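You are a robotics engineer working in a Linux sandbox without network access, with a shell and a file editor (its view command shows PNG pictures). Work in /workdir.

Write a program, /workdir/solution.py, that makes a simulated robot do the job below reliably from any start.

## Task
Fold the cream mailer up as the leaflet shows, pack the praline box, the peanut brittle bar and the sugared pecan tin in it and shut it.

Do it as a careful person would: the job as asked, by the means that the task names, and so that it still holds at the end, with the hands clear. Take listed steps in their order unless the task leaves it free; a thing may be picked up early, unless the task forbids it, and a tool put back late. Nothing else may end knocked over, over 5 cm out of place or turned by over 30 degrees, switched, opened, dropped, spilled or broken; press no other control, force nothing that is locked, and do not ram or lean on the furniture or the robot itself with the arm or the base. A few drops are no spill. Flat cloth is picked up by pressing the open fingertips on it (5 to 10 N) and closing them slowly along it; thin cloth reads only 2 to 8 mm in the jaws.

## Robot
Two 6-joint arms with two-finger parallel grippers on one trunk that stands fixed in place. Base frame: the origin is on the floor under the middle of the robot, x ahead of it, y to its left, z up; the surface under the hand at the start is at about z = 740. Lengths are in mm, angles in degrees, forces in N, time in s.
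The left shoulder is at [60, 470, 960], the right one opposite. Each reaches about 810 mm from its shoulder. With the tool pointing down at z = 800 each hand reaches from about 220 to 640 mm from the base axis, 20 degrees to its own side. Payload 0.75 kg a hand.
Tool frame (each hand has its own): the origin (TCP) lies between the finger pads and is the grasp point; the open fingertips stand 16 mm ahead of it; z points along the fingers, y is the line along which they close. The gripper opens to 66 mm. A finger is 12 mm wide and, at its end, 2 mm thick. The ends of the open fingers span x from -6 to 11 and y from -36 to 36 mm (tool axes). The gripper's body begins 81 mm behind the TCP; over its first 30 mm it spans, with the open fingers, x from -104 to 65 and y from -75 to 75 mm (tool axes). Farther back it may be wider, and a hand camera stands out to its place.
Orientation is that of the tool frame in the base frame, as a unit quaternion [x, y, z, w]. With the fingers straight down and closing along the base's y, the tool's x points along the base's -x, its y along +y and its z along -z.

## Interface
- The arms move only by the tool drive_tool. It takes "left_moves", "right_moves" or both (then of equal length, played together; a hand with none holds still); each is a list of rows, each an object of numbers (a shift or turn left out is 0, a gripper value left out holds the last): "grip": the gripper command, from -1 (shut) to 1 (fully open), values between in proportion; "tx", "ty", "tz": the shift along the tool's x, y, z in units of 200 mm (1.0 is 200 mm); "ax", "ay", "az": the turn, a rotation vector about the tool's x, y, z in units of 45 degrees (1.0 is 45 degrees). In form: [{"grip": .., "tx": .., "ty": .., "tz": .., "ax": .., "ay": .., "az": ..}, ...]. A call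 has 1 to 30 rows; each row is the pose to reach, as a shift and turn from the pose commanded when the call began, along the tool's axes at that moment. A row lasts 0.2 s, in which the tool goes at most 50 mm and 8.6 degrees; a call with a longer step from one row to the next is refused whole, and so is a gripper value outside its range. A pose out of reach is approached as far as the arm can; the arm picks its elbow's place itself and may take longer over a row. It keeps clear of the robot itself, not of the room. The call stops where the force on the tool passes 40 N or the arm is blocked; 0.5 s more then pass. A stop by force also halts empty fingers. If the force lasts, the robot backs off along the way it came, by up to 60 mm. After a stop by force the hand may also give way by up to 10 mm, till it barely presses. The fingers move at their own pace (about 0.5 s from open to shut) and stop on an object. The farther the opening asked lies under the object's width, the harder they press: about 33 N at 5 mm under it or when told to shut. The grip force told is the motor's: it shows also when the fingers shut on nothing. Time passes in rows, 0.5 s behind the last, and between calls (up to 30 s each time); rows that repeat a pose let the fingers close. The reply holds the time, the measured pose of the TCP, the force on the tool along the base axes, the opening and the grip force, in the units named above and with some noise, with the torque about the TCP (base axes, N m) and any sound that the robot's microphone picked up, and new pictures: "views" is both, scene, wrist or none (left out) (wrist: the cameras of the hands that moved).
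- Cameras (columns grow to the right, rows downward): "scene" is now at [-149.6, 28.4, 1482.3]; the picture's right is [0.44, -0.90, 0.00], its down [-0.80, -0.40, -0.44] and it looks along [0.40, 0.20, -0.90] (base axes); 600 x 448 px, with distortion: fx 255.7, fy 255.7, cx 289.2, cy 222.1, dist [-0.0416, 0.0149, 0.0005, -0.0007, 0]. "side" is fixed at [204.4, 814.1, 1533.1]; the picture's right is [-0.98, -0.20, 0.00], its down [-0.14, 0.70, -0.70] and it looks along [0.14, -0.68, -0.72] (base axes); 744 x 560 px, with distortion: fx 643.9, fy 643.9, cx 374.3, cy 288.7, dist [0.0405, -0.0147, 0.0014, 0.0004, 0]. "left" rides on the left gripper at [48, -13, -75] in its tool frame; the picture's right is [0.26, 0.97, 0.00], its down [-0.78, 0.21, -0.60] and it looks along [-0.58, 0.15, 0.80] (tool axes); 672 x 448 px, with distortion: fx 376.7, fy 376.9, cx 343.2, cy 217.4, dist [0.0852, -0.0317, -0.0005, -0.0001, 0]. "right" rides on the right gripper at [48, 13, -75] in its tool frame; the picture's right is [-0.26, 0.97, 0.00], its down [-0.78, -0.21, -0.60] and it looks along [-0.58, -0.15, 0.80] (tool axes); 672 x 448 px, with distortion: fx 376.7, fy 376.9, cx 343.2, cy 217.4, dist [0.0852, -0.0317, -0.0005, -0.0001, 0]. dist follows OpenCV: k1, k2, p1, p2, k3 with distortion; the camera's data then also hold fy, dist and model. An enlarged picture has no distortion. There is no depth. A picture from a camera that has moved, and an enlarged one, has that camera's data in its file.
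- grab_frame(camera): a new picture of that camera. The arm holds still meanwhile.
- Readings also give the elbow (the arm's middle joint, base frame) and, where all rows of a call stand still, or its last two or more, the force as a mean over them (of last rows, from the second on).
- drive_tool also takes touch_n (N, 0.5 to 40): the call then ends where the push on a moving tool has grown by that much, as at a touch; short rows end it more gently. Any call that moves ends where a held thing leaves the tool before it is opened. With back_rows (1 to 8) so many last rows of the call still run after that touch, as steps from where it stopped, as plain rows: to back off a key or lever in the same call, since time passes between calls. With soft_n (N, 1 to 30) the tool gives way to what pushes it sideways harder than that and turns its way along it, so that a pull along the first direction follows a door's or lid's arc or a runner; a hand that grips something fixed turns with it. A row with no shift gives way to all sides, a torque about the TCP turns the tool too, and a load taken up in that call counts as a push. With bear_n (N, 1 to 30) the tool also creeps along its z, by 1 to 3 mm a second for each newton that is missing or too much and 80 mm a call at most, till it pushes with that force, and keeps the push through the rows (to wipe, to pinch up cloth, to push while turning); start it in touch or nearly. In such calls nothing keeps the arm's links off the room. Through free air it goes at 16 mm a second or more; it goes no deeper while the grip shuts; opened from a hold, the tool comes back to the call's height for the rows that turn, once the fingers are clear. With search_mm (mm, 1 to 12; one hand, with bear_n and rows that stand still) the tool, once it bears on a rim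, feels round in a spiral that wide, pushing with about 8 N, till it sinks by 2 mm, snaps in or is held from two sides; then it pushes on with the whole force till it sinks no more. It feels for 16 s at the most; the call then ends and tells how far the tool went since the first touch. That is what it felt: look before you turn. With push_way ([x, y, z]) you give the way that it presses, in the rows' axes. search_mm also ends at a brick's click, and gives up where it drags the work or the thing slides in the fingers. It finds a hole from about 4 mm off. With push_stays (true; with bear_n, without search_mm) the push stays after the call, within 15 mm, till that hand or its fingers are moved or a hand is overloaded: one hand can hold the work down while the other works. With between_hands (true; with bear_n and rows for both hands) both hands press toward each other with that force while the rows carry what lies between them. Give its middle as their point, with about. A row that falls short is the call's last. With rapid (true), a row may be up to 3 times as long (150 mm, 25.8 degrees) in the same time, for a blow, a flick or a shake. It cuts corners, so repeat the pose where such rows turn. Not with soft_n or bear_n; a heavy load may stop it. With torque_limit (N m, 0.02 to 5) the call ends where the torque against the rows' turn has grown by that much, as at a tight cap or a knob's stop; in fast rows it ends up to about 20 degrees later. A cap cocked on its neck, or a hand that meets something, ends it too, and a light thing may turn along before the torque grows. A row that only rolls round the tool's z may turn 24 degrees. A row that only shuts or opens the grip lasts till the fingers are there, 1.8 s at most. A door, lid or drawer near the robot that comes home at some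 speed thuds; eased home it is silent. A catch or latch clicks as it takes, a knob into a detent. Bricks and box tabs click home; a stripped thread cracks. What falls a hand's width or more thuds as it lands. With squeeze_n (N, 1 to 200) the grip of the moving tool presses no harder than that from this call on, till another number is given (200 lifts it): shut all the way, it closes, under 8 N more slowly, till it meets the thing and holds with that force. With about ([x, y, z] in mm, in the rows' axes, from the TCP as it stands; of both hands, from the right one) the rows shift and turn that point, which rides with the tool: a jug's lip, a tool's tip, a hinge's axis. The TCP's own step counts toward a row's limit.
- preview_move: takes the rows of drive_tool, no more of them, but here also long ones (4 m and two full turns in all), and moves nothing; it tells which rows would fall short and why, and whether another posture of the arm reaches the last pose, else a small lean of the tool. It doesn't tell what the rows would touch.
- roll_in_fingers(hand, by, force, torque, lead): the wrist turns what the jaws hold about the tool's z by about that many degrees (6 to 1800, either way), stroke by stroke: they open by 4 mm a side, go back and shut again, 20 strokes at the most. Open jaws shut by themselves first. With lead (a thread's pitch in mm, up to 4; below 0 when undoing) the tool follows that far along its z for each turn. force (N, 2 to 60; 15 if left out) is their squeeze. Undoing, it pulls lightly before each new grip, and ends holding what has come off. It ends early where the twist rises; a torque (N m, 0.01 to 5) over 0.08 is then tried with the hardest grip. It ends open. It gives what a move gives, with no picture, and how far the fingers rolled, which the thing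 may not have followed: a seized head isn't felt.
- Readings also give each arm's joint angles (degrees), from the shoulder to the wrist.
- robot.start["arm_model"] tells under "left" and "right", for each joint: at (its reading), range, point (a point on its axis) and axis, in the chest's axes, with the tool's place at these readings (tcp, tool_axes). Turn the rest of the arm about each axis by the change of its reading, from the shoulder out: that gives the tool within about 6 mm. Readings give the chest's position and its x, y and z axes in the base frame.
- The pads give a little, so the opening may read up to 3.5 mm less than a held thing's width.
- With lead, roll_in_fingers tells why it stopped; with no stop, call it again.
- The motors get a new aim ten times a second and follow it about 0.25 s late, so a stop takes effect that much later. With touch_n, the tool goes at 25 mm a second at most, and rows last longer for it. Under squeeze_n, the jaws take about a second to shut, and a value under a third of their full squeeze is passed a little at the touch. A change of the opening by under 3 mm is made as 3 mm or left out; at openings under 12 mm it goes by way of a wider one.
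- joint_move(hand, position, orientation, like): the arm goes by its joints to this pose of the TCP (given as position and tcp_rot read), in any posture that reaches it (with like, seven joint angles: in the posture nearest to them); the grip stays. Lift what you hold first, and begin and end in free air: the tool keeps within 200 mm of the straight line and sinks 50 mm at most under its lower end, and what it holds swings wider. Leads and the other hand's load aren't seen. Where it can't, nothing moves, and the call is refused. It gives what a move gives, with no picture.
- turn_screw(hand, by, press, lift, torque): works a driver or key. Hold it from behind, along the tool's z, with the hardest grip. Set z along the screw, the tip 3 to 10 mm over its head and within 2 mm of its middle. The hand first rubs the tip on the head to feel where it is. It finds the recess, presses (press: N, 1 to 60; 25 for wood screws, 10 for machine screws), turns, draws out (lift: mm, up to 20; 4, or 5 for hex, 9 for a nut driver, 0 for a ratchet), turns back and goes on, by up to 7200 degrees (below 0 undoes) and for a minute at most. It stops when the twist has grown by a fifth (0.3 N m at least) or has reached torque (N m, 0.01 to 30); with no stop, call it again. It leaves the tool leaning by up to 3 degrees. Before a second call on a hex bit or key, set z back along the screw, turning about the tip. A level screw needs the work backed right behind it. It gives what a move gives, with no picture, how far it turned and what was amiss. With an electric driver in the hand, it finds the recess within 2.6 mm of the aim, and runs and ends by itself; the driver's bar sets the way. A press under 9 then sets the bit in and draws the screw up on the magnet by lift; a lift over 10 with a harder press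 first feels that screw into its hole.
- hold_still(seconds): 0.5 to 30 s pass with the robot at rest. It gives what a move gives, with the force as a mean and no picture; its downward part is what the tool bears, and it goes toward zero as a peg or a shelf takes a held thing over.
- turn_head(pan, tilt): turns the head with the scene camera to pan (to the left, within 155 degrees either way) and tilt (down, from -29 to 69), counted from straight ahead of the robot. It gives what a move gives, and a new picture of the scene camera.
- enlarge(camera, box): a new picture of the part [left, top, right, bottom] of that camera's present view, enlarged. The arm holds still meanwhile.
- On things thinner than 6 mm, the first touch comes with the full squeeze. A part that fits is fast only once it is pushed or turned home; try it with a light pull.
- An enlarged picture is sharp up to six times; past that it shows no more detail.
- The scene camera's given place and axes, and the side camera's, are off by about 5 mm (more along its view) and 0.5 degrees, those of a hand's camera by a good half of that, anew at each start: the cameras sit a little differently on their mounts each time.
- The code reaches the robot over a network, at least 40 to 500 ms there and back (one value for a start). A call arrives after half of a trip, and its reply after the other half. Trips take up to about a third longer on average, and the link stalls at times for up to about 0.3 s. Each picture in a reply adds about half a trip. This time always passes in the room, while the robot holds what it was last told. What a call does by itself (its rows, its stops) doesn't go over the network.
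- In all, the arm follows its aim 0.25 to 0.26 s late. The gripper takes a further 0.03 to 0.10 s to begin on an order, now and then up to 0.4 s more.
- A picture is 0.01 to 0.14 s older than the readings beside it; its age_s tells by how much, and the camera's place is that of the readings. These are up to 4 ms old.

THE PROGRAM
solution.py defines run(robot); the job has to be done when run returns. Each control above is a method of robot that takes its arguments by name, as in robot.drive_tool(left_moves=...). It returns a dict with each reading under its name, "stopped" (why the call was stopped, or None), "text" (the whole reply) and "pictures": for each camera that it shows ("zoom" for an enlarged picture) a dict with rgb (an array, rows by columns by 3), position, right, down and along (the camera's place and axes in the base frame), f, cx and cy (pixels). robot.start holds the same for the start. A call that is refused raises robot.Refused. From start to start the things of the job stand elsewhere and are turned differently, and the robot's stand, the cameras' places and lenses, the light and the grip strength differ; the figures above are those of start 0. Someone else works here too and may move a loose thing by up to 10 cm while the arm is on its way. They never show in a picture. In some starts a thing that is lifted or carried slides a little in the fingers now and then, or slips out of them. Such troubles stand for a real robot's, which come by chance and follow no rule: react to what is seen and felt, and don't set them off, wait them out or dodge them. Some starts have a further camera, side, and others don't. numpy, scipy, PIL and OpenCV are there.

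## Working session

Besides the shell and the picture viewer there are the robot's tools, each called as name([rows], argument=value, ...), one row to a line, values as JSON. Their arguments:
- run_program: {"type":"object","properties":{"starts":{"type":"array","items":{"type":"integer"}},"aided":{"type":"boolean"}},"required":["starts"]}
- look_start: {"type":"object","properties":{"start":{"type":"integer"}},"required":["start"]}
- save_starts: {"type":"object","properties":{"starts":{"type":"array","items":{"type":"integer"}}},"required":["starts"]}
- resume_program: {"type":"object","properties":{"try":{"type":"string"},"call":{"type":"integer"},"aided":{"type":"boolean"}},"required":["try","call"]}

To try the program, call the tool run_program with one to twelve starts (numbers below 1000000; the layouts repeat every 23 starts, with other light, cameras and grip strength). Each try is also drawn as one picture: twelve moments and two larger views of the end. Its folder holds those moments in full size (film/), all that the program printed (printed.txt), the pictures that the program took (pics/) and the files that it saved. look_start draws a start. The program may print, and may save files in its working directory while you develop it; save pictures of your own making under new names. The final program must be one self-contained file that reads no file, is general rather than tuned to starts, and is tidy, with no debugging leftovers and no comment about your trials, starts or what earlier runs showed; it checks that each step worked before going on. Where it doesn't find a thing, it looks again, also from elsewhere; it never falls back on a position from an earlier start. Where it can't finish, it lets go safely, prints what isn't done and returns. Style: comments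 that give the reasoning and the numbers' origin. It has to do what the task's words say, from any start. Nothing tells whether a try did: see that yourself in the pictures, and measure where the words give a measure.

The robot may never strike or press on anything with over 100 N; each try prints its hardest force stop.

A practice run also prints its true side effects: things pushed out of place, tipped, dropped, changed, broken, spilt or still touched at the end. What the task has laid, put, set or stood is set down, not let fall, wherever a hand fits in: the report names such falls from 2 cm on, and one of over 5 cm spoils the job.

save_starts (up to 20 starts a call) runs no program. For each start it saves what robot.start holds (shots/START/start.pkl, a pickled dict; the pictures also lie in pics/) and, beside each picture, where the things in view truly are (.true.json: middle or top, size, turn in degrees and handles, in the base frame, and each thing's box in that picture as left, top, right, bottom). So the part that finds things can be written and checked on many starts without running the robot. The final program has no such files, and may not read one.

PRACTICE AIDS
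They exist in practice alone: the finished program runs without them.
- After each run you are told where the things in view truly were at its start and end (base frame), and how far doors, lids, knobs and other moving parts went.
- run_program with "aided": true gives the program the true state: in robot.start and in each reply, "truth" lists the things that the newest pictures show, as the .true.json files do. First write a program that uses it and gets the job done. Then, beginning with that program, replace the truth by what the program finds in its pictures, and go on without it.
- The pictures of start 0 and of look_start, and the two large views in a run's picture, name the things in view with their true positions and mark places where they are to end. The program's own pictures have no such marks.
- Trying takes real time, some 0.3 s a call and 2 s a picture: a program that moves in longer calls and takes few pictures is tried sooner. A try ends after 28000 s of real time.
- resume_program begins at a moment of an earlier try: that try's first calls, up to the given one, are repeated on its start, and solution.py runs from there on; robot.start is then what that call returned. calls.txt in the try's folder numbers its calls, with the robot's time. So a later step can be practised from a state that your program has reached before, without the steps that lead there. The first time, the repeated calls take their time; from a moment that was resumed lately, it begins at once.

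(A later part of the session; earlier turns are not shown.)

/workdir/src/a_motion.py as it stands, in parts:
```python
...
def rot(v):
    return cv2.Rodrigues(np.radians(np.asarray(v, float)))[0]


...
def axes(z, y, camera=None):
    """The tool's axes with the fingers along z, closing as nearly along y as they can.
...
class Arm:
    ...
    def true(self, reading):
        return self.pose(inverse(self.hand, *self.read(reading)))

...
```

```bash
cd /workdir; cat src/d_shut.py src/dev0.py src/chk.py; cat mk.sh dry.py exp/e19.py
```

```text
ITEMS = {"praline box": (95, 50), "peanut brittle bar": (100, 40), "sugared pecan tin": (53, 53)}


def hold_top(self, hand, force=30):
    s = SIDE[hand]
    self.enter(hand, self.way([s * 90, -15, 74], axes(leaning(s, 30, 0), Y, -s * X), 44), 100)
    self.press(hand, force)
    self.look('top held', False); show(self, hand, self.box); self.near(hand, 'top', [('t', hand + ' top'), ('t', hand + ' outer'), ('t', hand + ' inner')], back=90)


def lean_back(self, hand, angle=60):
    s = SIDE[hand]
    R = self.box.R @ axes(leaning(s, 30, -25), Y, -s * X)
    tip = lambda a, off=0: Way(self.box.folded({'back': a}).on('tuck', s * 10, 232, CARD + 4 + off), R, 0, step=14)
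    self.enter(hand, tip(90, 10), 200)
    self.move(hand, *[tip(a) for a in (80, 70, angle)], Way(), Way())
    self.look('leant', False); self.near(hand, 'leant', back=angle)
    self.move(hand, tip(80, 10))
    self.look('left', False)


def pack(self, hand, name, layer):
    s = SIDE[hand]
    self.call('grab_frame', camera='scene')
    t = [t for t in (START_TRUTH if DRY else self.reading['truth']) if t['name'] == name][0]
    c, (length, width) = np.r_[t['centre'][:2], 744.5], ITEMS[name]
    away = unit((c - shoulder(hand)) * [1, 1, 0])
    along = rot_z(t['yaw']) @ X if length > width else away
    along = along * np.sign(along @ away)
    lean = np.interp(np.linalg.norm((c - shoulder(hand))[:2]), (540, 620), (10, 20))
    R = axes(sin(lean) * along - cos(lean) * Z, np.cross(Z, along), along)
    c = c + 5.5 * sin(lean) * Z
    self.jump(hand, c + 90 * Z, R)
    self.move(hand, Way(c + 25 * Z, width=66), Way(c, step=10))
    self.move(hand, Way(width=0), Way(), Way(), squeeze_n=5)
    print('gripped', self.reading[hand + '_width'], self.reading[hand + '_grasp_force'])
    self.move(hand, Way(c + 110 * Z))
    R = axes(leaning(s, lean, 0), Y, -s * X)
    y, z = (12, 7, 7)[layer], c[2] - 740 + CARD + 16 * layer
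    self.jump(hand, self.box.at(s * 200, -10, 130), self.box.R @ R)
    self.move(hand, self.way([0, -10, 110]), self.way([0, y, 80]), self.way([0, y, z + 8], step=12))
    self.near(hand, 'packing')
    self.look('over', False); show(self, hand, self.box)
    self.move(hand, self.way([0, y, z - 2], step=3), Way())
    self.look('down'); show(self, hand, self.box)
    self.move(hand, Way(self.where(hand)[0], width=width + 4), Way(), Way(), squeeze_n=200)
    self.near(hand, 'open')
    self.move(hand, self.way([0, y, 80], step=12), self.way([0, 0, 100]), self.way([s * 230, 0, 130]))
    self.look('packed')
    if not DRY: print([(t['name'], self.box.local(np.array(t['centre'])), t['yaw'], t['tilt']) for t in self.reading['truth'] if t['name'] in ITEMS])


def crease_tuck(self, hand, angle=100):
    s = SIDE[hand]
    rest = self.box.angles['back']

    def grip(a, back, off=0, width=None):
        A, t = self.box.folded({'back': back, 'tuck': a}).frames()['tuck']
        z = -s * sin(80) * X - cos(80) * Y
        return Way(A @ (np.array([s * 42, 218, CARD / 2]) - off * z) + t, A @ axes(z, Z, Y), width, step=14)

    self.enter(hand, grip(0, rest, 60, 50), 170)
    self.move(hand, grip(0, rest, 0), Way(width=0), Way(), Way())
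    self.look('pinched', False); show(self, hand, self.box)
    for part in ((10, 20, 30), (45, 60), (75, 90, angle)):
        self.move(hand, *[grip(a, np.interp(a, (0, 40), (rest, 90))) for a in part])
        self.look(part[-1], False); show(self, hand, self.box); self.near(hand, part[-1], ['tuck'], back=82, tuck=part[-1])
    self.call('hold_still', seconds=3)
    self.move(hand, *[grip(a, 90) for a in (90, 78, 66)], Way(width=30), Way(), grip(60, 90, 60))
    self.move(hand, Way(self.box.at(s * 230, 40, 160), loose=True))
    self.look('creased')


def fold_wing(self, hand):
    s, name = SIDE[hand], hand + ' wing'
    rest = self.box.angles['back']

    def tip(a, back=None, off=0, out=0, force=0):
        back = 89
        F = self.box.folded({'back': back, name: a}).frames()
        (A, t), L = F[name], F['lid'][0]
        R = L @ axes(-s * cos(15) * X - sin(15) * Y, Z, -Y)
        p = A @ [s * (122 + out), 154, -off - np.interp(a, (0, 25, 90, 180), (7, 2, 1.5, 0))] + t
        width = 66 if a <= 90 else min(66, (p - F['lid'][1]) @ L[:, 2] + np.interp(a, (90, 130, 175), (22, 4, 0)))
        return Way(p - width / 2 * L[:, 2], R, width, force * (A[:, 2] - 0.6 * (a < 50) * s * A[:, 0] - 0.5 * (a < 130) * L[:, 1]), step=8)

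    rest = self.box.angles[name]
    away = tip(rest - 10, None, 8, 45)
    self.move(hand, Way(away.p + 35 * Z, away.R, 66), away, tip(rest - 10, None, 4))
    self.near(hand, 'wing start', back=90)
    for part in ((rest, 45, 60, 75, 90), (105, 120, 135), (145, 155, 165, 172)):
        self.move(hand, *[tip(a, force=np.interp(a, (40, 90, 130, 150), (1, 2.5, 3, 0))) for a in part])
        self.look(part[-1], False); show(self, hand, self.box); self.near(hand, part[-1], [('t', name)], back=86, **{name: part[-1]})
    self.move(hand, Way(width=0), Way(), Way(), squeeze_n=12)
    self.call('hold_still', seconds=4)
    self.look('flat'); show(self, hand, self.box)
    self.move(hand, *[tip(a) for a in (160, 145, 130, 115, 100)], tip(90, off=30), squeeze_n=200)
    self.move(hand, Way(self.box.at(s * 230, 30, 130), loose=True))
    self.look('wing')


def close_lid(self, hand):
    s = SIDE[hand]
    rest = self.box.angles['back']
    R = self.box.R @ axes(leaning(s, 35, 0), Y, s * X)

    def tip(a, back=90, off=0, force=0):
        A, t = self.box.folded({'back': back, 'lid': a}).frames()['lid']
        p = A @ [-s * 20, 174, -off - np.interp(a, (0, 24, 48), (14, 8, 1))] + t
        return Way(p, R, 0, force * (A[:, 2] - 0.5 * (a < 40) * A[:, 1]), step=8)

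    self.enter(hand, tip(0, rest, 12), 215)
    self.move(hand, tip(0, rest), tip(0))
    for part in ((8, 16, 24), (32, 40, 48), (56, 64)):
        self.move(hand, *[tip(a, force=np.interp(a, (16, 32), (5, 2))) for a in part])
        self.look(part[-1], False); show(self, hand, self.box); self.near(hand, part[-1], [('t', 'lid')], back=90, lid=part[-1])
    self.call('hold_still', seconds=3)
    self.move(hand, *[tip(a) for a in (52, 40, 30)], Way(tip(30).p + 40 * Z))
    self.look('lid bent')


def tuck_in(self, hand):
    s, ex = SIDE[hand], self.box.R[:, 0]

    def facing(y):
        down = np.cross(y, ex)
        return axes(cos(12) * down - sin(12) * s * ex, y, s * ex), down

    def vee(lid, tuck, up=0, off=0, on_lid=0, on_tuck=0):
        F = self.box.folded({'back': 90, 'lid': lid, 'tuck': tuck}).frames()
        (L, l), (T, t) = F['lid'], F['tuck']
        A, B = L @ [-s * 15, 165, -off] + l, T @ [-s * 15, 227, 0] + t
        R, down = facing(unit(A - B))
        return Way((A + B) / 2 - (up + 1.2) * down, R, np.linalg.norm(A - B), on_lid * L[:, 2] + on_tuck * T[:, 2], step=5)

    def press(lid, width=66, up=0, force=4):
        L, l = self.box.folded({'back': 90, 'lid': lid}).frames()['lid']
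        y = self.box.R @ rot(np.interp(lid, (62, 80), (24, 0)) * X) @ Y
        R, down = facing(y)
        return Way(L @ [-s * 15, 165, 0] + l - width / 2 * y - (up + 1.2) * down, R, width, force * L[:, 2], step=5)

    tuck = self.box.angles['tuck']
    self.move(hand, vee(38, tuck, 30, 3), vee(38, tuck, 8, 3))
    for part in (((40, tuck, 0, 3, 0, 1), (41, 68, 0, 3, 0, 3), (42, 80, 0, 3, 0, 4)), ((42, 92, 0, 3, 0, 5), (42, 104, 0, 2, 0, 6), (43, 116, 0, 0, 1, 7)), ((50, 116, 0, 0, 2.5, 7), (56, 116, 0, 0, 3, 7), (62, 115, 0, 0, 3, 7))):
        self.move(hand, *[vee(*a) for a in part], Way(push=vee(*part[-1]).push))
        self.look(part[-1], False); show(self, hand, self.box); self.near(hand, part[-1], [('t', 'lid'), ('t', 'tuck')], back=90, lid=part[-1][0], tuck=part[-1][1])
    self.move(hand, press(62, 46), press(62, 56), press(64))
    self.look('tucked', False); show(self, hand, self.box)
    for part in ((70, 78), (84, 90), (93,)):
        self.move(hand, *[press(a) for a in part])
        self.look(part[-1], False); show(self, hand, self.box)
    self.call('hold_still', seconds=10)
    self.look('held', False)
    self.move(hand, press(86, force=0), press(86, up=40, force=0))
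    self.look('shut')


def crease_wing(self, hand):
    s, name = SIDE[hand], hand + ' wing'
    z = -s * cos(55) * X - sin(55) * Y

    def grip(a, off=0, width=None):
        A, t = self.box.folded({name: a}).frames()[name]
        return Way(A @ (np.array([s * 102, 148, CARD / 2]) - off * z) + t, A @ axes(z, Z, -Y), width, step=14)

    self.enter(hand, grip(0, 50, 40), 160)
    self.move(hand, grip(0), Way(width=0), Way(), Way())
    self.look('pinched', False); show(self, hand, self.box)
    for part in ((10, 20, 30), (45, 58)):
        self.move(hand, *[grip(a) for a in part])
        self.look(part[-1], False); show(self, hand, self.box); self.near(hand, part[-1], [name], **{name: part[-1]})
    self.move(hand, *[grip(a) for a in (45, 34)], Way(width=24), Way(), grip(30, 50))
    self.look('creased', False)


for f in (hold_top, lean_back, pack, crease_tuck, fold_wing, close_lid, tuck_in, crease_wing): setattr(Job, f.__name__, f)
import json
START_TRUTH = json.load(open('/workdir/shots/4/pics/000_scene.true.json'))['things']
import pickle,os,sys
DRY=os.environ.get('DRY')
np.set_printoptions(precision=1,suppress=True,linewidth=200)
class Count:
    def __init__(s,robot): s._r=robot; s.n=0; s.start=robot.start; s.Refused=robot.Refused; s.log=[]
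    def __getattr__(s,name):
        def f(**k):
            s.n+=1; r=getattr(s._r,name)(**k)
            if r['pictures']: s.log.append((s.n,r))
            for l in r['text'].split('\n'):
                if any(w in l for w in ('sound','heard','click','thud')): print('   ',s.n,l)
            return r
        return f
def myname(n): return n[13:].replace('lid wing','wing').replace('wall top','top').replace(' wall','').replace(' flap','')
def short(n): return ''.join(w[0] for w in n.replace('wing','W').replace('top','T').replace('tuck','K').replace('lid','D').split())
KNOWN={}; LAST={}
def pivot(n):
    P=PANELS[n]; y={'front ear':-76.1,'back ear':76.4,'wing':147.9}.get(n.split(' ',1)[-1],P[1][1]); return P[1][0],y,1.5
def true_mailer(T,known=KNOWN):
    ms=[t for t in T if t['name']=='cream mailer']; parts={myname(t['name']):t for t in T if 'now' in t}
    known.update({n:t['now'] for n,t in parts.items()})
    if not ms: return None,parts,None
    m=ms[0]
    hid=[]
    for n in parts:
        k=PANELS[n][0]
        while k!='floor':
            if k not in parts and k not in hid: hid.append(k)
            k=PANELS[k][0]
    mk=lambda x:Mailer(x[:3],rot_z(x[3])@rot([x[4],x[5],0]),{**known,**dict(zip(hid,x[6:]))})
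    def res(x):
        b=mk(x); F=b.frames(); o=[b.at(0,0,1.5)-m['centre'],[wrap(x[3]-m['yaw']),np.hypot(x[4],x[5])-m['tilt']],[.003*(v-known.get(k,0)) for k,v in zip(hid,x[6:])]]
        for n,t in parts.items(): o+=[F[n][0]@pivot(n)+F[n][1]-t['pivot'],60*(F[n][0]@PANELS[n][2]-t['axis'])]
        return np.concatenate(o)
    x=least_squares(res,[*m['centre'],m['yaw'],-m['tilt']-.01,0.01,*[known.get(k,0) for k in hid]],loss='soft_l1').x
    if m['tilt']<.6 and abs(x[2]-740)<1.5: x[2]=740; x[4:6]=0
    x[6:]=wrap(x[6:]-60)+60; known.update(zip(hid,x[6:]))
    return mk(x),parts,m
def truth(g,pic=False,tag=''):
    if pic: g.call('grab_frame',camera='scene')
    if 'truth' not in g.reading: return
    b,parts,m=true_mailer(g.reading['truth'])
    if b is None: print('  no mailer',tag); return g.box
    print(f"  #{g.robot.n} {tag} t{g.reading['t']:.0f}",b.origin[:2],round(b.yaw,1),f"tilt{m['tilt']}" if m['tilt'] else '',' '.join(f"{short(n)}{'=' if n in parts else '~'}{v:.0f}" for n,v in b.angles.items() if abs(v)>1.5 and abs(v-LAST.get(n,0))>.8 or short(n) in 'fbDK')); LAST.update({n:v for n,v in b.angles.items() if abs(v-LAST.get(n,0))>.8})
    return b
def show(g,h,b,tag=''):
    p,R=g.where(h); print(f'  #{g.robot.n}',tag,h[0],b.local(p),'err',(p-g.arm[h].aim[0])@b.R,'F',np.round(np.array(g.reading[h+'_contact_force'])@b.R),'w',g.reading[h+'_width'])
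def lean(x,y,close):
    """tool leaning to mailer x, y by these angles"""
    return axes([-np.tan(np.radians(x)),-np.tan(np.radians(y)),-1],np.array(close,float))
class DevRig(Rig):
    states={}
    rd={}
    def keep(s):
        s.rd[s.robot.n]={k:v for k,v in s.reading.items() if k not in ('pictures','arm_model')}; pickle.dump(s.rd,open('readings.pkl','wb'))
        s.states[s.robot.n]=({h:dict(a.__dict__) for h,a in s.arm.items()},dict(KNOWN),dict(getattr(s,'extra',{}))); pickle.dump(s.states,open('states.pkl','wb'))
    def call(s,*a,**k): r=Rig.call(s,*a,**k); s.keep(); return r
    def jump(s,*a,**k): Rig.jump(s,*a,**k); s.keep()
def resume(robot,run,call):
    import glob
    g=DevRig.__new__(DevRig); g.robot=Count(robot); g.reading=robot.start; g.robot.n=call
    st,kn,g.extra=pickle.load(open(glob.glob(f'/workdir/runs/{run:03d}_*')[0]+'/states.pkl','rb'))[call]; KNOWN.update({k:wrap(v-60)+60 for k,v in kn.items()})
    g.arm={h:Arm.__new__(Arm) for h in HANDS}
    for h in HANDS: g.arm[h].__dict__.update(st[h])
    return g
START=pickle.load(open('/workdir/shots/4/start.pkl','rb'))
def setup(robot,park=True):
    g=DevRig(Count(robot)); g.arm['left'].zero=np.array([.27,-.86,.72,1.01,-1.1,.15]); g.arm['right'].zero=np.array([.16,-.43,.36,.81,-1.1,5.17])
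    g.arm['left'].shift=-4.4*Z; g.arm['right'].shift=-5.2*Z
    if park:
        D=axes(-Z,Y); g.jump('left',[330,350,950],D); g.jump('right',[330,-350,950],D); g.call('turn_head',pan=0,tilt=55)
    return g
def snap(g,C,cam='side',w=130):
    p=START['pictures'].get(cam) if cam=='side' else None
    if p is None: p=[r for n,r in g.robot.log if cam in r['pictures']][-1]['pictures'][cam]
    d=C-p['position']; z=d@p['along']; u,v=p['cx']+p['f']*(d@p['right'])/z,p['cy']+p['f']*(d@p['down'])/z; w=w*1.8*p['f']/z
    g.call('enlarge',camera=cam,box=[int(u-w),int(v-w*.75),int(u+w),int(v+w*.75)])
def touch(g,h,p,R=None,width=None,force=0,above=12):
    g.move(h,Way(p+above*Z,R,width),Way(p-1*Z,step=3))
    for i in range(6):
        q=g.where(h)[0]
        if q[2]-g.arm[h].aim[0][2]>2: break
        g.move(h,Way(g.arm[h].aim[0]-3*Z,step=3))
    q=g.where(h)[0]
    if force: g.move(h,Way(q,push=-force*Z))
    return q
def tipzoom(g,h,s,w=66,r=45):
    """enlarge the hand camera around the fingertip on tool side s"""
    p=START['pictures'][h]; st=START; R=Rotation.from_quat(st[h+'_tcp_rot']).as_matrix()
    d=st[h+'_position']+R@(TIP+[0,s*w/2,-3])-p['position']; z=d@p['along']; u,v=p['cx']+p['f']*(d@p['right'])/z,p['cy']+p['f']*(d@p['down'])/z
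    g.call('enlarge',camera=h,box=[int(u-r*4/3),int(v-r),int(u+r*4/3),int(v+r)])
def handsnap(g,h,C,w=25):
    p=g.call('grab_frame',camera=h)['pictures'][h]
    d=C-p['position']; z=d@p['along']; u,v=p['cx']+p['f']*(d@p['right'])/z,p['cy']+p['f']*(d@p['down'])/z; w=max(w*p['f']/z,56)
    u=np.clip(u,w,671-w); v=np.clip(v,w*.75,447-w*.75)
    g.call('enlarge',camera=h,box=[int(u-w),int(v-w*.75),int(u+w),int(v+w*.75)])
from scipy.spatial import cKDTree
def _box(x,y,z,n=5,m=9): return np.array([[a,b,c] for a in np.linspace(*x,n) for b in np.linspace(*y,m) for c in np.linspace(*z,n)],float)
_HP={}
def hand_parts(w):
    w=round(w)
    if w in _HP: return _HP[w]
    P={'rail':_box((-19,19),(-75,75),(-106,-79),4,16),'body':_box((-37,28),(-30,30),(-140,-90),4,5),'dummy':_box((-112,-37),(-22,22),(-140,-100),6,4),'wrist':_box((-26,28),(-28,28),(-225,-140),5,4),'cam':_box((38,65),(-25,25),(-97,-72),3,5)}
    P={k:v-TIP for k,v in P.items()}
    for s in (-1,1):
        f=lambda ds:np.array([[a*(5.5+.32*min(d,68)),s*(w/2+(1-c)*.1*d+c*(2+.42*min(d,68))),-d] for d in ds for a in np.linspace(-1,1,5) for c in (0,.5,1)])
        P[f'f{s:+d}']=f(np.arange(24,95,4)); P[f't{s:+d}']=f(np.arange(0,24,3))
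    _HP[w]=P; return P
_SDF={}
def _sdf(n):
    if n not in _SDF:
        im=np.zeros((1000,1000),'u1'); cv2.fillPoly(im,[np.round((PANELS[n][3]+500)*8).astype(int)],1,shift=3)
        _SDF[n]=cv2.distanceTransform(1-im,cv2.DIST_L2,5)-cv2.distanceTransform(im,cv2.DIST_L2,5)
    return _SDF[n]
def gaps(h,p,R,w,b=None,other=None,skip=()):
    out={}; F=b.frames() if b is not None else {}
    if other is not None: tree=cKDTree(np.vstack(list(hand_parts(other[2]).values()))@other[1].T+other[0])
    for k,v in hand_parts(w).items():
        P=v@R.T+p
        if k[0]!='t': out[k+'/table']=P[:,2].min()-740
        out[k+'/stand']=np.maximum(P[:,0]-180,P[:,2]-833).min()-8
        for n,(A,t) in F.items():
            if n in skip or (k[0],n) in skip: continue
            L=(P-t)@A; dz=np.maximum(abs(L[:,2]-1.5)-1.5,0); i=np.clip(np.round(L[:,:2]+500).astype(int),0,999); e=_sdf(n)[i[:,1],i[:,0]]
            d=np.hypot(np.maximum(e,0),dz); j=(e<0)&(dz<4)
            if j.any() and (L[e<0,2].max()>1.5>L[e<0,2].min()): d=np.r_[d,-min(-e[j].min(),L[e<0,2].max(),3-L[e<0,2].min())]
            out[k+'/'+short(n)]=d.min()
        if other is not None: out[k+'/other']=tree.query(P)[0].min()-10
    out['room']=joint_room(inverse(h,p,R))
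    return out
def near(h,p,R,w,b=None,other=None,lim=5,skip=()):
    return ', '.join(f'{k} {d:.0f}' for k,d in gaps(h,p,R,w,b,other,skip).items() if d<lim)
def draw(b,hands,name='/workdir/tmp/a.png',views=((20,35),(-90,0),(0,0),(0,90))):
    ims=[]
    for az,el in views:
        V=np.array([[1,0,0],[0,-sin(el),-cos(el)],[0,cos(el),-sin(el)]])@rot_z(az)@rot_z(90); c=b.at(0,20,70)
        pr=lambda P:np.round((P-c)@V.T[:,:2]*1.0+[260,210]).astype(int)
        im=np.full((400,520,3),255,'u1')
        for n,(A,t) in b.frames().items(): cv2.polylines(im,[pr(np.c_[PANELS[n][3],np.full(len(PANELS[n][3]),1.5)]@A.T+t)],True,(0,120,200),1)
        for (p,R,w),col in zip(hands,((200,0,0),(0,150,0))):
            for v in hand_parts(w).values(): cv2.polylines(im,[cv2.convexHull(pr(v@R.T+p))],True,col,1)
        ims.append(im)
    cv2.imwrite(name,np.vstack([np.hstack(ims[:2]),np.hstack(ims[2:])]))
#!/bin/bash
cd /workdir; cat src/a_motion.py src/b_mailer.py src/dev0.py src/chk.py src/c_skills.py src/d_shut.py exp/$1.py > solution.py
"""kinematic dry run of solution.py: catches typos and reach errors"""
import pickle,sys,json,os,numpy as np
from scipy.spatial.transform import Rotation as Ro
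def box(x,y,z): return np.array([[a,b,c] for a in np.linspace(*x,5) for b in np.linspace(*y,5) for c in np.linspace(*z,5)],float)
HP=np.vstack([box((-19,19),(-75,75),(-106,-79)),box((-37,28),(-30,30),(-140,-90)),box((-105,-37),(-22,22),(-140,-100)),box((-26,28),(-28,28),(-225,-140)),box((38,65),(-25,25),(-97,-72))])
class Fake:
    class Refused(Exception): pass
    def __init__(s,n):
        s.start=pickle.load(open(f'/workdir/shots/{n}/start.pkl','rb')); s.start['truth']=json.load(open(f'/workdir/shots/{n}/pics/000_scene.true.json'))['things']; s.r=dict(s.start); s.start['truth'][0]['centre'][0]+=float(os.environ.get('DX',0))
    def joint_move(s,hand,position,orientation,like=None):
        s.r[hand+'_position']=list(position); s.r[hand+'_tcp_rot']=list(orientation); return dict(s.r)
    def drive_tool(s,**k):
        for h in ('left','right'):
            if h+'_moves' in k:
                a=np.array([[0]*6]+[[w.get(n,0) for n in ('tx','ty','tz','ax','ay','az')] for w in k[h+'_moves']]); assert len(a)<=31
                d=np.linalg.norm(np.diff(a[:,:3],axis=0),axis=1).max()*200; Q=Ro.from_rotvec(a[:,3:]*45,degrees=True); t=np.degrees((Q[:-1].inv()*Q[1:]).magnitude().max())
                assert d<50 and t<8.6,(d,t)
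                R=Ro.from_quat(s.r[h+'_tcp_rot'])
                for row,qq in zip(a,Q):
                    P=(R*qq).apply(HP)+s.r[h+'_position']+R.apply(row[:3]*200); c=np.maximum(P[:,0]-180,P[:,2]-833).min()
                    if c<5: print('stand',h,round(c),file=sys.stderr); break
                pass; s.r[h+'_position']=(s.r[h+'_position']+R.apply(a[-1,:3]*200)).tolist(); s.r[h+'_tcp_rot']=(R*Q[-1]).as_quat().tolist()
        return dict(s.r)
    def preview_move(s,**k): return {**s.r,'text':'every row is in reach'}
    def __getattr__(s,n): return lambda **k: dict(s.r)
os.environ['DRY']='1'
import runpy,io,contextlib
os.chdir('/workdir/tmp')
f=runpy.run_path('/workdir/solution.py')['run']
F=Fake(int(sys.argv[1]) if len(sys.argv)==2 else 4)
import re,glob
m=re.search(r'begin\(robot,(\d+),(\d+)\)',open('/workdir/solution.py').read())
if m:
    d=glob.glob(f'/workdir/runs/{int(m[1]):03d}_*')[0]; F.r.update(pickle.load(open(d+'/readings.pkl','rb'))[int(m[2])]); F.start=dict(F.r)
    for h,a in pickle.load(open(d+'/states.pkl','rb'))[int(m[2])][0].items():
        p,R=a['sent']; F.r[h+'_position']=(p-R@[2.5,0,15]).tolist(); F.r[h+'_tcp_rot']=Ro.from_matrix(R).as_quat().tolist()
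with contextlib.redirect_stdout(io.StringIO()): f(F)
print('dry ok')
def run(robot):
    g=begin(robot)
    goal=Mailer([394,0,740],rot_z(-90))
    g.move('right',g.way([200,0,100]))
    for i in range(2):
        g.drag('right',goal); g.look('dragged')
    g.leave('right',50)
    g.bend_back('left')
    g.fold_front('left')
    if DRY: g.box=g.box.folded({'front':85})
    g.fold_back('left')
```

```bash
cd /workdir; cat exp/flat.py exp/top.py sheet.py; ls shots/4 shots/4/pics; cat shots/4/pics/*scene*.true.json
```

```text
from scipy.optimize import least_squares
HALF=[(0,-95.6),(5.3,-97),(9.3,-101),(10.7,-106.3),(89.8,-106.3),(89.8,-104.6),(104,-103.2),(128.3,-88),(128.3,-50.5),(124.5,-46.7),(89.8,-46.7),(89.8,-44),(93.3,-44),(97,-45.3),(155.7,-45.3),(155.7,-41),(163.1,-41),(222,-38),(222,-10),(225,-8),
 (225,8),(222,10),(222,38),(163.1,41),(155.7,41),(155.7,45.3),(97,45.3),(93.3,44),(89.8,44),(89.8,46.7),(124.5,46.7),(128.3,50.5),(128.3,89),(104,104.2),(89.8,105.6),(89.8,107.3),(82.1,107.3),(82.1,110),(91,111),(100,114.2),(109,119.5),(118,126.8),(126.5,135.6),(135,146),(135,166.5),(82.1,185.3),(82.1,191.8),(77,191.8),(77,225),(75.3,234),(70.2,241.6),(62.6,246.7),(53.6,248.4),(0,248.4)]
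OUT=np.array(HALF+[(-x,y) for x,y in HALF[-2:0:-1]])
def sdf_of(poly):
    m=np.zeros((2400,2800),np.uint8); cv2.fillPoly(m,[np.round((poly+[350,230])*4*16).astype(np.int32)],1,shift=4)
    return (cv2.distanceTransform(1-m,cv2.DIST_L2,0)-cv2.distanceTransform(m,cv2.DIST_L2,0))/4
SDF=cv2.GaussianBlur(sdf_of(OUT),(0,0),1.5).astype(float)
from scipy.ndimage import map_coordinates
def sdf(P): return map_coordinates(SDF,[(P[:,1]+230)*4,(P[:,0]+350)*4],order=1,mode='nearest')
def rays(p,uv):
    K=np.array([[p['f'],0,p['cx']],[0,p.get('fy',p['f']),p['cy']],[0,0,1]])
    n=cv2.undistortPoints(np.asarray(uv,float).reshape(-1,1,2),K,np.array(p.get('dist',np.zeros(5)),float)).reshape(-1,2)
    return np.c_[n,np.ones(len(n))]
def camR(p): return Rot.from_matrix(np.c_[p['right'],p['down'],p['along']]).as_matrix()
def rim(p):
    im=cv2.GaussianBlur(p['rgb'].astype('f4'),(0,0),.7); b=im[...,1:].mean(2)
    hi=np.percentile(b,98); m=(b>hi*.72).astype('u1')
    m=cv2.morphologyEx(m,cv2.MORPH_OPEN,np.ones((3,3),'u1'))
    dark=cv2.dilate(cv2.morphologyEx((im[...,0]<60).astype('u1'),cv2.MORPH_OPEN,np.ones((7,7),'u1')),np.ones((9,9),'u1'))
    cs=[c[:,0] for c in cv2.findContours(m,cv2.RETR_EXTERNAL,cv2.CHAIN_APPROX_NONE)[0] if len(c)>80]
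    if not cs: return np.zeros((0,2))
    c=np.vstack(cs)[::2]; H,W=m.shape
    c=c[(c[:,0]>4)&(c[:,1]>4)&(c[:,0]<W-5)&(c[:,1]<H-5)]; c=c[dark[c[:,1],c[:,0]]==0]
    gb=cv2.GaussianBlur(b,(0,0),1.2); n=np.c_[cv2.Sobel(gb,-1,1,0)[c[:,1],c[:,0]],cv2.Sobel(gb,-1,0,1)[c[:,1],c[:,0]]]; n/=-np.linalg.norm(n,axis=1)[:,None]+1e-9
    t=np.arange(-3,4.01,.25); q=c[:,None]+n[:,None]*t[:,None]; v=map_coordinates(b,[q[...,1],q[...,0]],order=1); g=np.clip(-np.diff(v,axis=1),0,None)**2+1e-9
    return c+n*((g@(t[1:]-.125))/g.sum(1))[:,None]
def fit(p,C,yaw,off=.5):
    uv=rim(p); d=rays(p,uv+off); R0=camR(p); M=Rz(yaw)
    def pts(x):
        w=d@(rot(x[:3])@R0).T; o=p['position']+x[3:6]; s=(743-o[2])/np.minimum(w[:,2],-.05)
        return (o+w*s[:,None]-C)@M,s
    def res(x,sc):
        P,s=pts(x); e=sdf(P)/s*p['f']-x[6]; return np.r_[e/np.sqrt(e*e+sc*sc),x[:3]/4,x[3:6]/15,x[6]]
    best=None
    for sch in ((40,20,8,3,1.2),(12,5,1.2)):
        x=np.zeros(7)
        for sc in sch: o=least_squares(res,x,args=(sc,),diff_step=None,method='lm'); x=o.x
        if best is None or o.cost<best.cost: best=o
    o=best; P,s=pts(o.x); e=sdf(P)/s*p['f']-o.x[6]; ok=np.abs(e)<1.2
    return o.x,ok.sum(),len(ok),e[ok].std(),P,np.sqrt(np.diag(np.linalg.inv(o.jac.T@o.jac)))
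import pickle,json,sys,cv2,numpy as np
def top(p,s=0.45,x0=120,x1=860,y0=-620,y1=620,z=740):
    xs=np.arange(x1,x0,-1/s); ys=np.arange(y1,y0,-1/s); P=np.stack(np.meshgrid(xs,ys,indexing='ij')+(np.full((len(xs),len(ys)),z),),-1)
    d=P-p['position']; c=np.stack([d@p['right'],d@p['down'],d@p['along']],-1)
    uv=cv2.projectPoints(c.reshape(-1,3),np.zeros(3),np.zeros(3),np.array([[p['f'],0,p['cx']],[0,p.get('fy',p['f']),p['cy']],[0,0,1]]),np.array(p.get('dist',[0]*5),float))[0].reshape(len(xs),len(ys),2).astype('f')
    im=cv2.remap(p['rgb'][...,::-1].copy(),uv[...,0],uv[...,1],cv2.INTER_CUBIC)
    for x in (180,600,700): cv2.line(im,(0,int((x1-x)*s)),(30,int((x1-x)*s)),(0,255,0)); cv2.line(im,(len(ys)//2-8,int((x1-x)*s)),(len(ys)//2+8,int((x1-x)*s)),(0,0,255))
    return im
ims=[]
for n in eval(sys.argv[1]):
    st=pickle.load(open(f'shots/{n}/start.pkl','rb')); im=top(st['pictures'][sys.argv[2]],float(sys.argv[3])); cv2.putText(im,str(n),(35,18),0,.7,(0,255,0),2); ims.append(im)
c=int(sys.argv[4])
while len(ims)%c: ims.append(ims[0]*0)
cv2.imwrite('tmp/a.png',np.vstack([np.hstack(ims[i:i+c]) for i in range(0,len(ims),c)]))
import sys,glob,cv2,numpy as np
# usage: sheet.py [run|-] pattern cols width [first last]
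run=sorted(glob.glob('/workdir/runs/*'))[-1] if sys.argv[1]=='-' else glob.glob(f'/workdir/runs/{int(sys.argv[1]):03d}_*')[0]
fs=sorted(glob.glob(f'{run}/{sys.argv[2]}')); cols=int(sys.argv[3]); w=int(sys.argv[4]); h=w*3//4
if len(sys.argv)>5: fs=eval('fs['+sys.argv[5]+']') if ':' in sys.argv[5] else [fs[int(i)] for i in sys.argv[5].split(',')]
ims=[]
for f in fs:
    im=cv2.resize(cv2.imread(f),(w,h),interpolation=cv2.INTER_AREA); cv2.putText(im,f.split('/')[-1][:-4],(3,16),0,.55,(0,255,0),2); ims.append(im)
while len(ims)%cols: ims.append(ims[0]*0)
cv2.imwrite('/workdir/tmp/a.png',np.vstack([np.hstack(ims[i:i+cols]) for i in range(0,len(ims),cols)])); print(run,len(fs))
shots/4:
pics
start.pkl

shots/4/pics:
000_left.json
000_left.png
000_left.true.json
000_right.json
000_right.png
000_right.true.json
000_scene.json
000_scene.png
000_scene.true.json
000_side.json
000_side.png
000_side.true.json
{"time_s": 0.0, "things": [{"name": "cream mailer", "centre": [353.0, -24.0, 741.0], "size": [186.0, 88.0, 3.0], "yaw": -94.0, "tilt": 0, "foot_top_z": [740.0, 743.0], "box": [276, 256, 335, 285]}, {"name": "praline box", "centre": [559.0, 249.0, 748.0], "size": [95.0, 50.0, 16.0], "yaw": 8.0, "tilt": 0, "foot_top_z": [740.0, 756.0], "box": [230, 209, 245, 231]}, {"name": "cream mailer inside", "top": [357.0, -25.0, 743.0], "size": [142.0, 61.0], "yaw": -94.0}, {"name": "peanut brittle bar", "centre": [391.0, -324.0, 748.0], "size": [100.0, 40.0, 16.0], "yaw": 33.0, "tilt": 0, "foot_top_z": [740.0, 756.0], "box": [380, 252, 410, 279]}, {"name": "sugared pecan tin", "centre": [629.0, -235.0, 748.0], "size": [53.0, 53.0, 16.0], "yaw": 49.0, "tilt": 0, "foot_top_z": [740.0, 756.0], "box": [353, 208, 366, 220]}, {"name": "cream mailer right outer wall", "centre": [345.0, -149.0, 741.0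], "moves": "turns", "axis": [-1.0, 0.06, 0.0], "pivot": [347.0, -117.0, 741.0], "now": -0.0, "shut_open": [90.0, 0.0], "box": [334, 262, 354, 288]}, {"name": "cream mailer right wall top", "centre": [343.0, -184.0, 741.0], "moves": "turns", "axis": [-1.0, 0.06, 0.0], "pivot": [343.0, -180.0, 741.0], "now": -0.0, "shut_open": [90.0, 0.0], "box": [353, 265, 356, 287]}, {"name": "cream mailer right front ear", "centre": [273.0, -128.0, 741.0], "handles": [[276.0, -142.0, 741.0]], "moves": "turns", "axis": [-1.0, 0.06, 0.0], "pivot": [272.0, -109.0, 741.0], "now": -0.0, "shut_open": [90.0, 0.0], "box": [333, 285, 345, 303]}, {"name": "cream mailer right inner wall", "centre": [341.0, -218.0, 741.0], "handles": [[340.0, -241.0, 741.0]], "moves": "turns", "axis": [-1.0, 0.06, 0.0], "pivot": [343.0, -187.0, 741.0], "now": -0.0, "shut_open": [90.0, 0.0], "box": [355, 265, 375, 289]}, {"name": "cream mailer right back ear", "centre": [420.0, -138.0, 741.0], "handles": [[416.0, -150.0, 741.0]], "moves": "turns", "axis": [-1.0, 0.06, 0.0], "pivot": [424.0, -119.0, 741.0], "now": 0.0, "shut_open": [90.0, 0.0], "box": [334, 248, 345, 263]}, {"name": "cream mailer left front ear", "centre": [287.0, 89.0, 741.0], "handles": [[291.0, 102.0, 741.0]], "moves": "turns", "axis": [1.0, -0.06, 0.0], "pivot": [283.0, 70.0, 741.0], "now": -0.0, "shut_open": [90.0, 0.0], "box": [264, 278, 277, 296]}, {"name": "cream mailer front wall", "centre": [278.0, -20.0, 741.0], "moves": "turns", "axis": [0.06, 1.0, 0.0], "pivot": [309.0, -22.0, 741.0], "now": -0.0, "shut_open": [90.0, 0.0], "box": [275, 278, 333, 303]}, {"name": "cream mailer left outer wall", "centre": [361.0, 100.0, 741.0], "moves": "turns", "axis": [1.0, -0.06, 0.0], "pivot": [359.0, 69.0, 741.0], "now": -0.0, "shut_open": [90.0, 0.0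], "box": [258, 254, 281, 279]}, {"name": "cream mailer left wall top", "centre": [363.0, 135.0, 741.0], "moves": "turns", "axis": [1.0, -0.06, 0.0], "pivot": [363.0, 132.0, 741.0], "now": -0.0, "shut_open": [90.0, 0.0], "box": [256, 255, 263, 275]}, {"name": "cream mailer back wall", "centre": [429.0, -29.0, 741.0], "moves": "turns", "axis": [-0.06, -1.0, 0.0], "pivot": [397.0, -27.0, 741.0], "now": -0.0, "shut_open": [90.0, 0.0], "box": [281, 242, 334, 262]}, {"name": "cream mailer left inner wall", "centre": [366.0, 169.0, 741.0], "handles": [[367.0, 192.0, 741.0]], "moves": "turns", "axis": [1.0, -0.06, 0.0], "pivot": [364.0, 138.0, 741.0], "now": -0.0, "shut_open": [90.0, 0.0], "box": [239, 253, 261, 275]}]}
```

```bash
cd /workdir; python3 - <<'E'
import cv2,numpy as np,pickle
ims=[]
for n in (4,8):
    st=pickle.load(open(f'shots/{n}/start.pkl','rb'))
    row=[cv2.resize(st['pictures'][c]['rgb'][...,::-1],(600,400)) for c in ('scene','left','right')]
    ims.append(np.hstack(row))
    print({k:(v if k!='rgb' else v.shape) for k,v in st['pictures']['scene'].items()})
cv2.imwrite('tmp/a.png',np.vstack(ims))
print(st.keys())
E
ls runs | tail -5; ls runs/057*/ runs/057*/pics | head -40
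```

```text
{'position': array([-125.6,    5.7, 1502.9]), 'right': array([ 0.0697, -0.9976,  0.    ]), 'down': array([-0.736 , -0.0514, -0.675 ]), 'along': array([ 0.6734,  0.0471, -0.7378]), 'f': 265.8, 'cx': 289.2, 'cy': 222.1, 'fy': 265.7, 'dist': array([-0.0416,  0.0149,  0.0005, -0.0007,  0.    ]), 'model': 'radial', 'age_s': 0.026, 'rgb': (448, 600, 3)}
{'position': array([-129. ,   -3.4, 1497.7]), 'right': array([-0.0443, -0.999 ,  0.    ]), 'down': array([-0.7788,  0.0346, -0.6263]), 'along': array([ 0.6257, -0.0278, -0.7796]), 'f': 282.8, 'cx': 289.2, 'cy': 222.1, 'fy': 282.7, 'dist': array([-0.0416,  0.0149,  0.0005, -0.0007,  0.    ]), 'model': 'radial', 'age_s': 0.109, 'rgb': (448, 600, 3)}
dict_keys(['stopped', 'text', 't', 'left_position', 'left_tcp_rot', 'left_contact_force', 'left_torque', 'left_width', 'left_grasp_force', 'left_joint angles', 'left_elbow', 'right_position', 'right_tcp_rot', 'right_contact_force', 'right_torque', 'right_width', 'right_grasp_force', 'right_joint angles', 'right_elbow', 'chest position', 'chest axes', 'head pan, tilt', 'pictures', 'arm_model'])
053_start4
054_start4
055_start4
056_start4
057_start4
runs/057_start4/:
calls.txt
film
film.png
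pics
printed.txt
readings.pkl
solution.py
states.pkl

runs/057_start4/pics:
691_scene.json
691_scene.png
692_scene.json
692_scene.png
712_scene.json
712_scene.png
718_scene.json
718_scene.png
719_zoom.json
719_zoom.png
```

View /workdir/tmp/a.png

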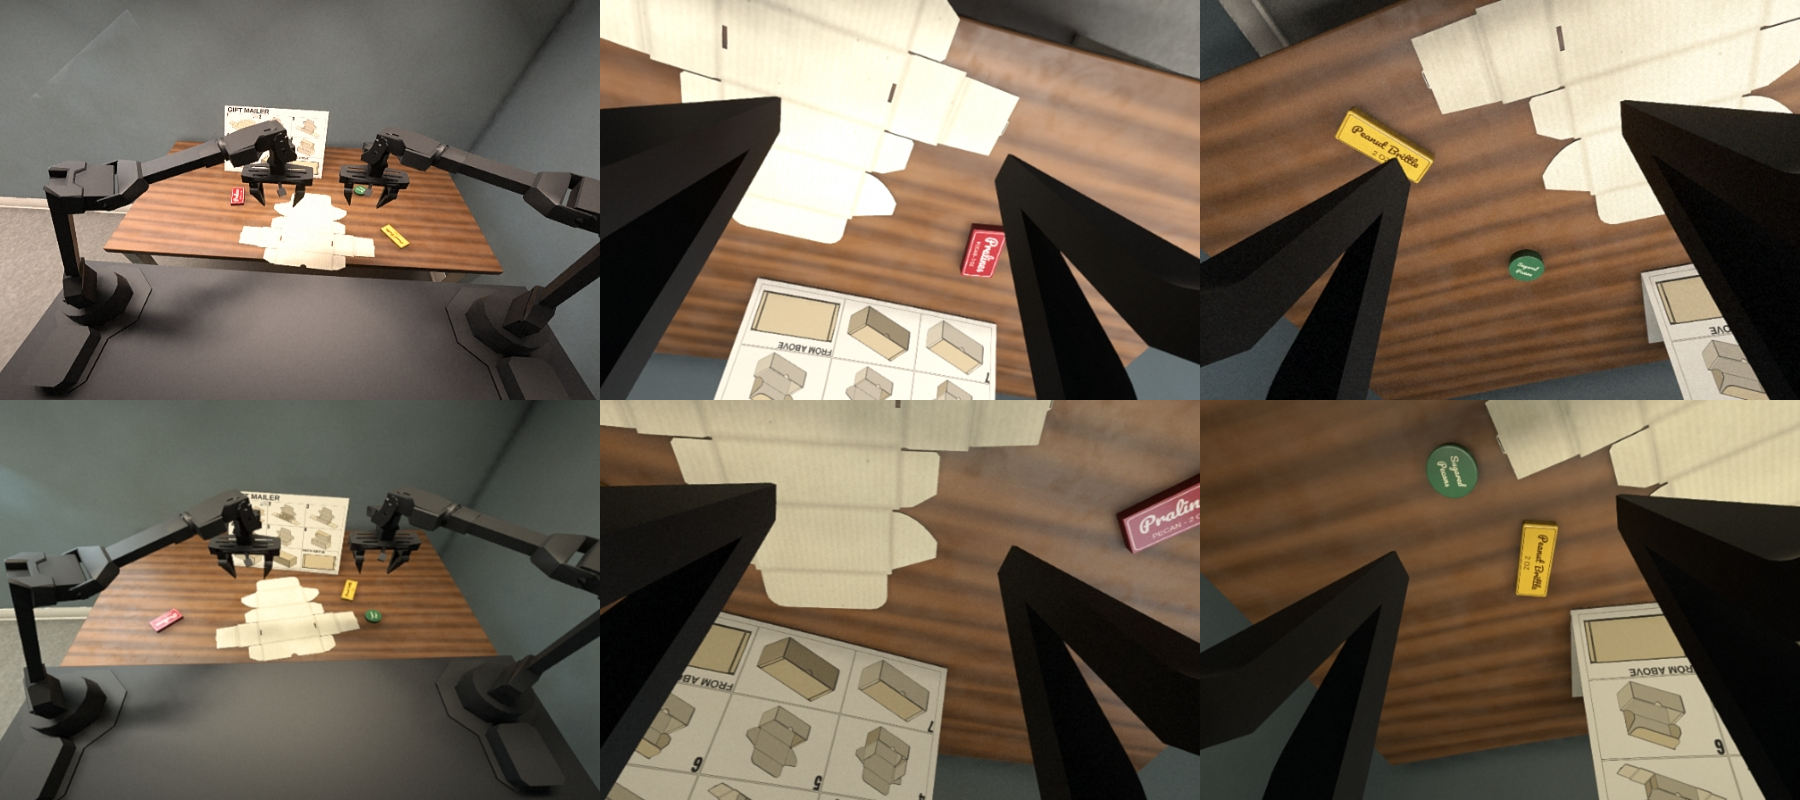

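```bash
cd /workdir; cat > src/c_vision.py <<'E'


# ------------------------------------------------------------------ pictures

TABLE = 740.0


class View:
    """A picture with its camera. `correction` (R, t) moves the camera in its own axes."""

    def __init__(self, picture, correction=None):
        self.rgb = picture["rgb"].astype(np.float32)
        self.size = np.array(self.rgb.shape[1::-1])
        self.f = np.array([picture["f"], picture.get("fy", picture["f"])])
        self.centre = np.array([picture["cx"], picture["cy"]]) - 0.5     # pixel centres at whole numbers
        self.dist = np.array(picture.get("dist", np.zeros(5)), float)
        self.R = Rotation.from_matrix(np.c_[picture["right"], picture["down"], picture["along"]]).as_matrix()
        self.origin = np.array(picture["position"], float)
        if correction is not None:
            self.R, self.origin = self.moved(correction)

    def moved(self, x):
        """The camera's axes and place after a turn x[:3] and a shift x[3:] in its own axes."""
        return self.R @ rot(x[:3]), self.origin + self.R @ x[3:6]

    def pixels(self, P, camera=None):
        R, origin = camera or (self.R, self.origin)
        c = (P - origin) @ R
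        depth = np.maximum(c[..., 2], 1)
        x, y = np.clip(c[..., 0] / depth, -1.6, 1.6), np.clip(c[..., 1] / depth, -1.6, 1.6)
        k1, k2, p1, p2, _ = self.dist
        r = x * x + y * y
        k = 1 + r * (k1 + k2 * np.minimum(r, 1.5))
        return np.stack([x * k + 2 * p1 * x * y + p2 * (r + 2 * x * x),
                         y * k + 2 * p2 * x * y + p1 * (r + 2 * y * y)], -1) * self.f + self.centre

    def rays(self, uv):
        n = ((np.asarray(uv, float) - self.centre) / self.f).reshape(-1, 1, 2)
        n = cv2.undistortPoints(n, np.eye(3), self.dist).reshape(-1, 2)
        return np.c_[n, np.ones(len(n))] @ self.R.T

    def ground(self, uv, z=TABLE):
        d = self.rays(uv)
        return self.origin + d * (z - self.origin[2]) / np.minimum(d[:, 2:], -0.05)

    def inside(self, uv, margin=2):
        return ((uv >= margin) & (uv <= self.size - 1 - margin)).all(-1)

    def sample(self, image, uv):
        uv = uv.astype(np.float32)
        return cv2.remap(image, uv[..., 0], uv[..., 1], cv2.INTER_LINEAR, borderMode=cv2.BORDER_REPLICATE)
E
cat src/a_motion.py src/b_mailer.py src/c_vision.py > tmp/v.py; python3 - <<'E'
import sys; sys.path.insert(0,'/workdir/tmp')
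from v import *
import pickle,json
np.set_printoptions(precision=0,suppress=True,linewidth=200)
for n in range(23):
    st=pickle.load(open(f'shots/{n}/start.pkl','rb'))
    v=View(st['pictures']['scene'])
    T={t['name']:t for t in json.load(open(f'shots/{n}/pics/000_scene.true.json'))['things']}
    out=[]
    for k,r in (('cream mailer',30),('praline box',16),('peanut brittle bar',14),('sugared pecan tin',16)):
        if k not in T: out.append('-'); continue
        c=np.array(T[k]['centre'])+[0,0,7*(r<30)]
        g=np.stack(np.meshgrid(np.linspace(-r,r,7),np.linspace(-r,r,7),[0]),-1).reshape(7,7,3)+c
        col=np.median(v.sample(v.rgb,v.pixels(g)).reshape(-1,3),0)
        h=cv2.cvtColor(col[None,None].astype('f4')/255,cv2.COLOR_RGB2HSV)[0,0]
        out.append(f'{col} h{h[0]:.0f} s{h[1]:.2f}')
    g=np.stack(np.meshgrid(np.linspace(300,600,30),np.linspace(-500,500,50),[740]),-1)[:,:,0]
    w=v.sample(v.rgb,v.pixels(g)).reshape(-1,3); col=np.median(w,0); h=cv2.cvtColor(col[None,None].astype('f4')/255,cv2.COLOR_RGB2HSV)[0,0]
    print(n,*out,'wood',col,f'h{h[0]:.0f} s{h[1]:.2f}')
E
```

```text
0 [254. 254. 255.] h221 s0.00 [248. 171. 170.] h1 s0.31 [249. 209.  93.] h45 s0.63 [137. 173. 129.] h109 s0.25 wood [220. 158. 115.] h25 s0.48
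1 [255. 247. 226.] h44 s0.11 [235. 129. 121.] h5 s0.49 [226. 180.  68.] h42 s0.70 [ 88. 122.  76.] h105 s0.38 wood [195. 143.  97.] h28 s0.50
2 [255. 250. 238.] h45 s0.07 [215. 130. 124.] h4 s0.42 [233. 197.  90.] h45 s0.62 [102. 138. 100.] h116 s0.27 wood [173. 135. 113.] h22 s0.35
3 [227. 222. 216.] h32 s0.05 [213. 123. 114.] h5 s0.46 [67. 53. 24.] h41 s0.64 [ 91. 131.  88.] h115 s0.33 wood [169. 127.  92.] h27 s0.45
4 [255. 254. 241.] h59 s0.05 [242. 136. 130.] h3 s0.46 [250. 222. 107.] h49 s0.57 [134. 157. 109.] h89 s0.31 wood [215. 154. 114.] h24 s0.47
5 [244. 237. 214.] h46 s0.12 [225. 126. 120.] h3 s0.46 [231. 192.  77.] h45 s0.66 [ 91. 135.  94.] h125 s0.33 wood [179. 144. 114.] h28 s0.37
6 [242. 244. 244.] h182 s0.01 [230. 129. 128.] h0 s0.44 [243. 222. 130.] h49 s0.46 [128. 166. 113.] h103 s0.32 wood [184. 138.  98.] h28 s0.46
7 [255. 252. 235.] h50 s0.08 [224. 115. 111.] h2 s0.50 [208. 161.  62.] h41 s0.70 [100. 133.  90.] h106 s0.33 wood [177. 132.  97.] h26 s0.45
8 [246. 230. 189.] h43 s0.23 [249. 190. 190.] h360 s0.24 [237. 193.  73.] h44 s0.69 [104. 125.  76.] h85 s0.39 wood [176. 131.  93.] h28 s0.47
9 [243. 242. 241.] h37 s0.01 [230. 154. 144.] h7 s0.37 [236. 216. 128.] h49 s0.46 [124. 168. 127.] h124 s0.26 wood [209. 170. 143.] h24 s0.32
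10 [255. 248. 232.] h41 s0.09 [227. 127. 128.] h359 s0.44 [250. 224. 106.] h49 s0.57 [101. 150. 111.] h132 s0.33 wood [172. 129.  99.] h25 s0.42
11 [255. 255. 241.] h60 s0.05 [238. 138. 130.] h4 s0.45 [246. 229. 107.] h53 s0.57 [124. 163. 116.] h110 s0.29 wood [211. 163. 124.] h27 s0.41
12 [250. 248. 231.] h52 s0.08 [210. 102. 100.] h1 s0.52 [180. 150.  54.] h45 s0.70 [ 89. 129.  91.] h123 s0.31 wood [176. 143. 114.] h28 s0.35
13 [255. 255. 255.] h28 s0.00 [251. 212. 232.] h330 s0.16 [53. 51. 47.] h36 s0.12 [111. 163. 127.] h138 s0.32 wood [183. 145. 116.] h26 s0.37
14 [234. 225. 194.] h46 s0.17 [44. 31. 26.] h15 s0.41 [220. 185.  67.] h46 s0.69 [ 77. 113.  74.] h114 s0.35 wood [166. 131.  97.] h30 s0.41
15 [255. 253. 234.] h54 s0.08 [236. 137. 129.] h4 s0.45 [242. 206.  93.] h46 s0.62 [103. 138.  94.] h108 s0.32 wood [182. 130.  92.] h26 s0.50
16 [255. 255. 255.] h130 s0.00 [243. 149. 150.] h359 s0.39 [253. 247. 146.] h57 s0.42 [106. 160. 112.] h127 s0.34 wood [200. 156. 115.] h29 s0.42
17 [254. 251. 234.] h50 s0.08 [24. 16. 13.] h20 s0.46 [229. 185.  74.] h43 s0.68 [119. 158. 110.] h108 s0.31 wood [169. 132.  99.] h29 s0.41
18 [248. 235. 216.] h35 s0.13 [226. 122. 117.] h3 s0.48 [214. 166.  63.] h41 s0.71 [102. 124.  82.] h92 s0.33 wood [177. 132. 102.] h24 s0.42
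19 [240. 251. 243.] h135 s0.04 [208. 125. 127.] h358 s0.40 [221. 197.  86.] h49 s0.61 [ 82. 136. 101.] h141 s0.40 wood [158. 130. 102.] h30 s0.36
20 [240. 243. 229.] h74 s0.06 [218. 128. 125.] h1 s0.43 [241. 224. 121.] h52 s0.50 [111. 148. 104.] h111 s0.30 wood [175. 141. 105.] h31 s0.40
21 [245. 242. 217.] h54 s0.11 [233. 155. 160.] h356 s0.33 [220. 184.  69.] h46 s0.69 [ 79. 110.  81.] h124 s0.28 wood [145. 121.  92.] h33 s0.37
22 [239. 226. 197.] h42 s0.17 [209. 109. 103.] h3 s0.51 [183. 144.  52.] h42 s0.72 [ 79. 112.  76.] h115 s0.32 wood [160. 119.  88.] h26 s0.45
```

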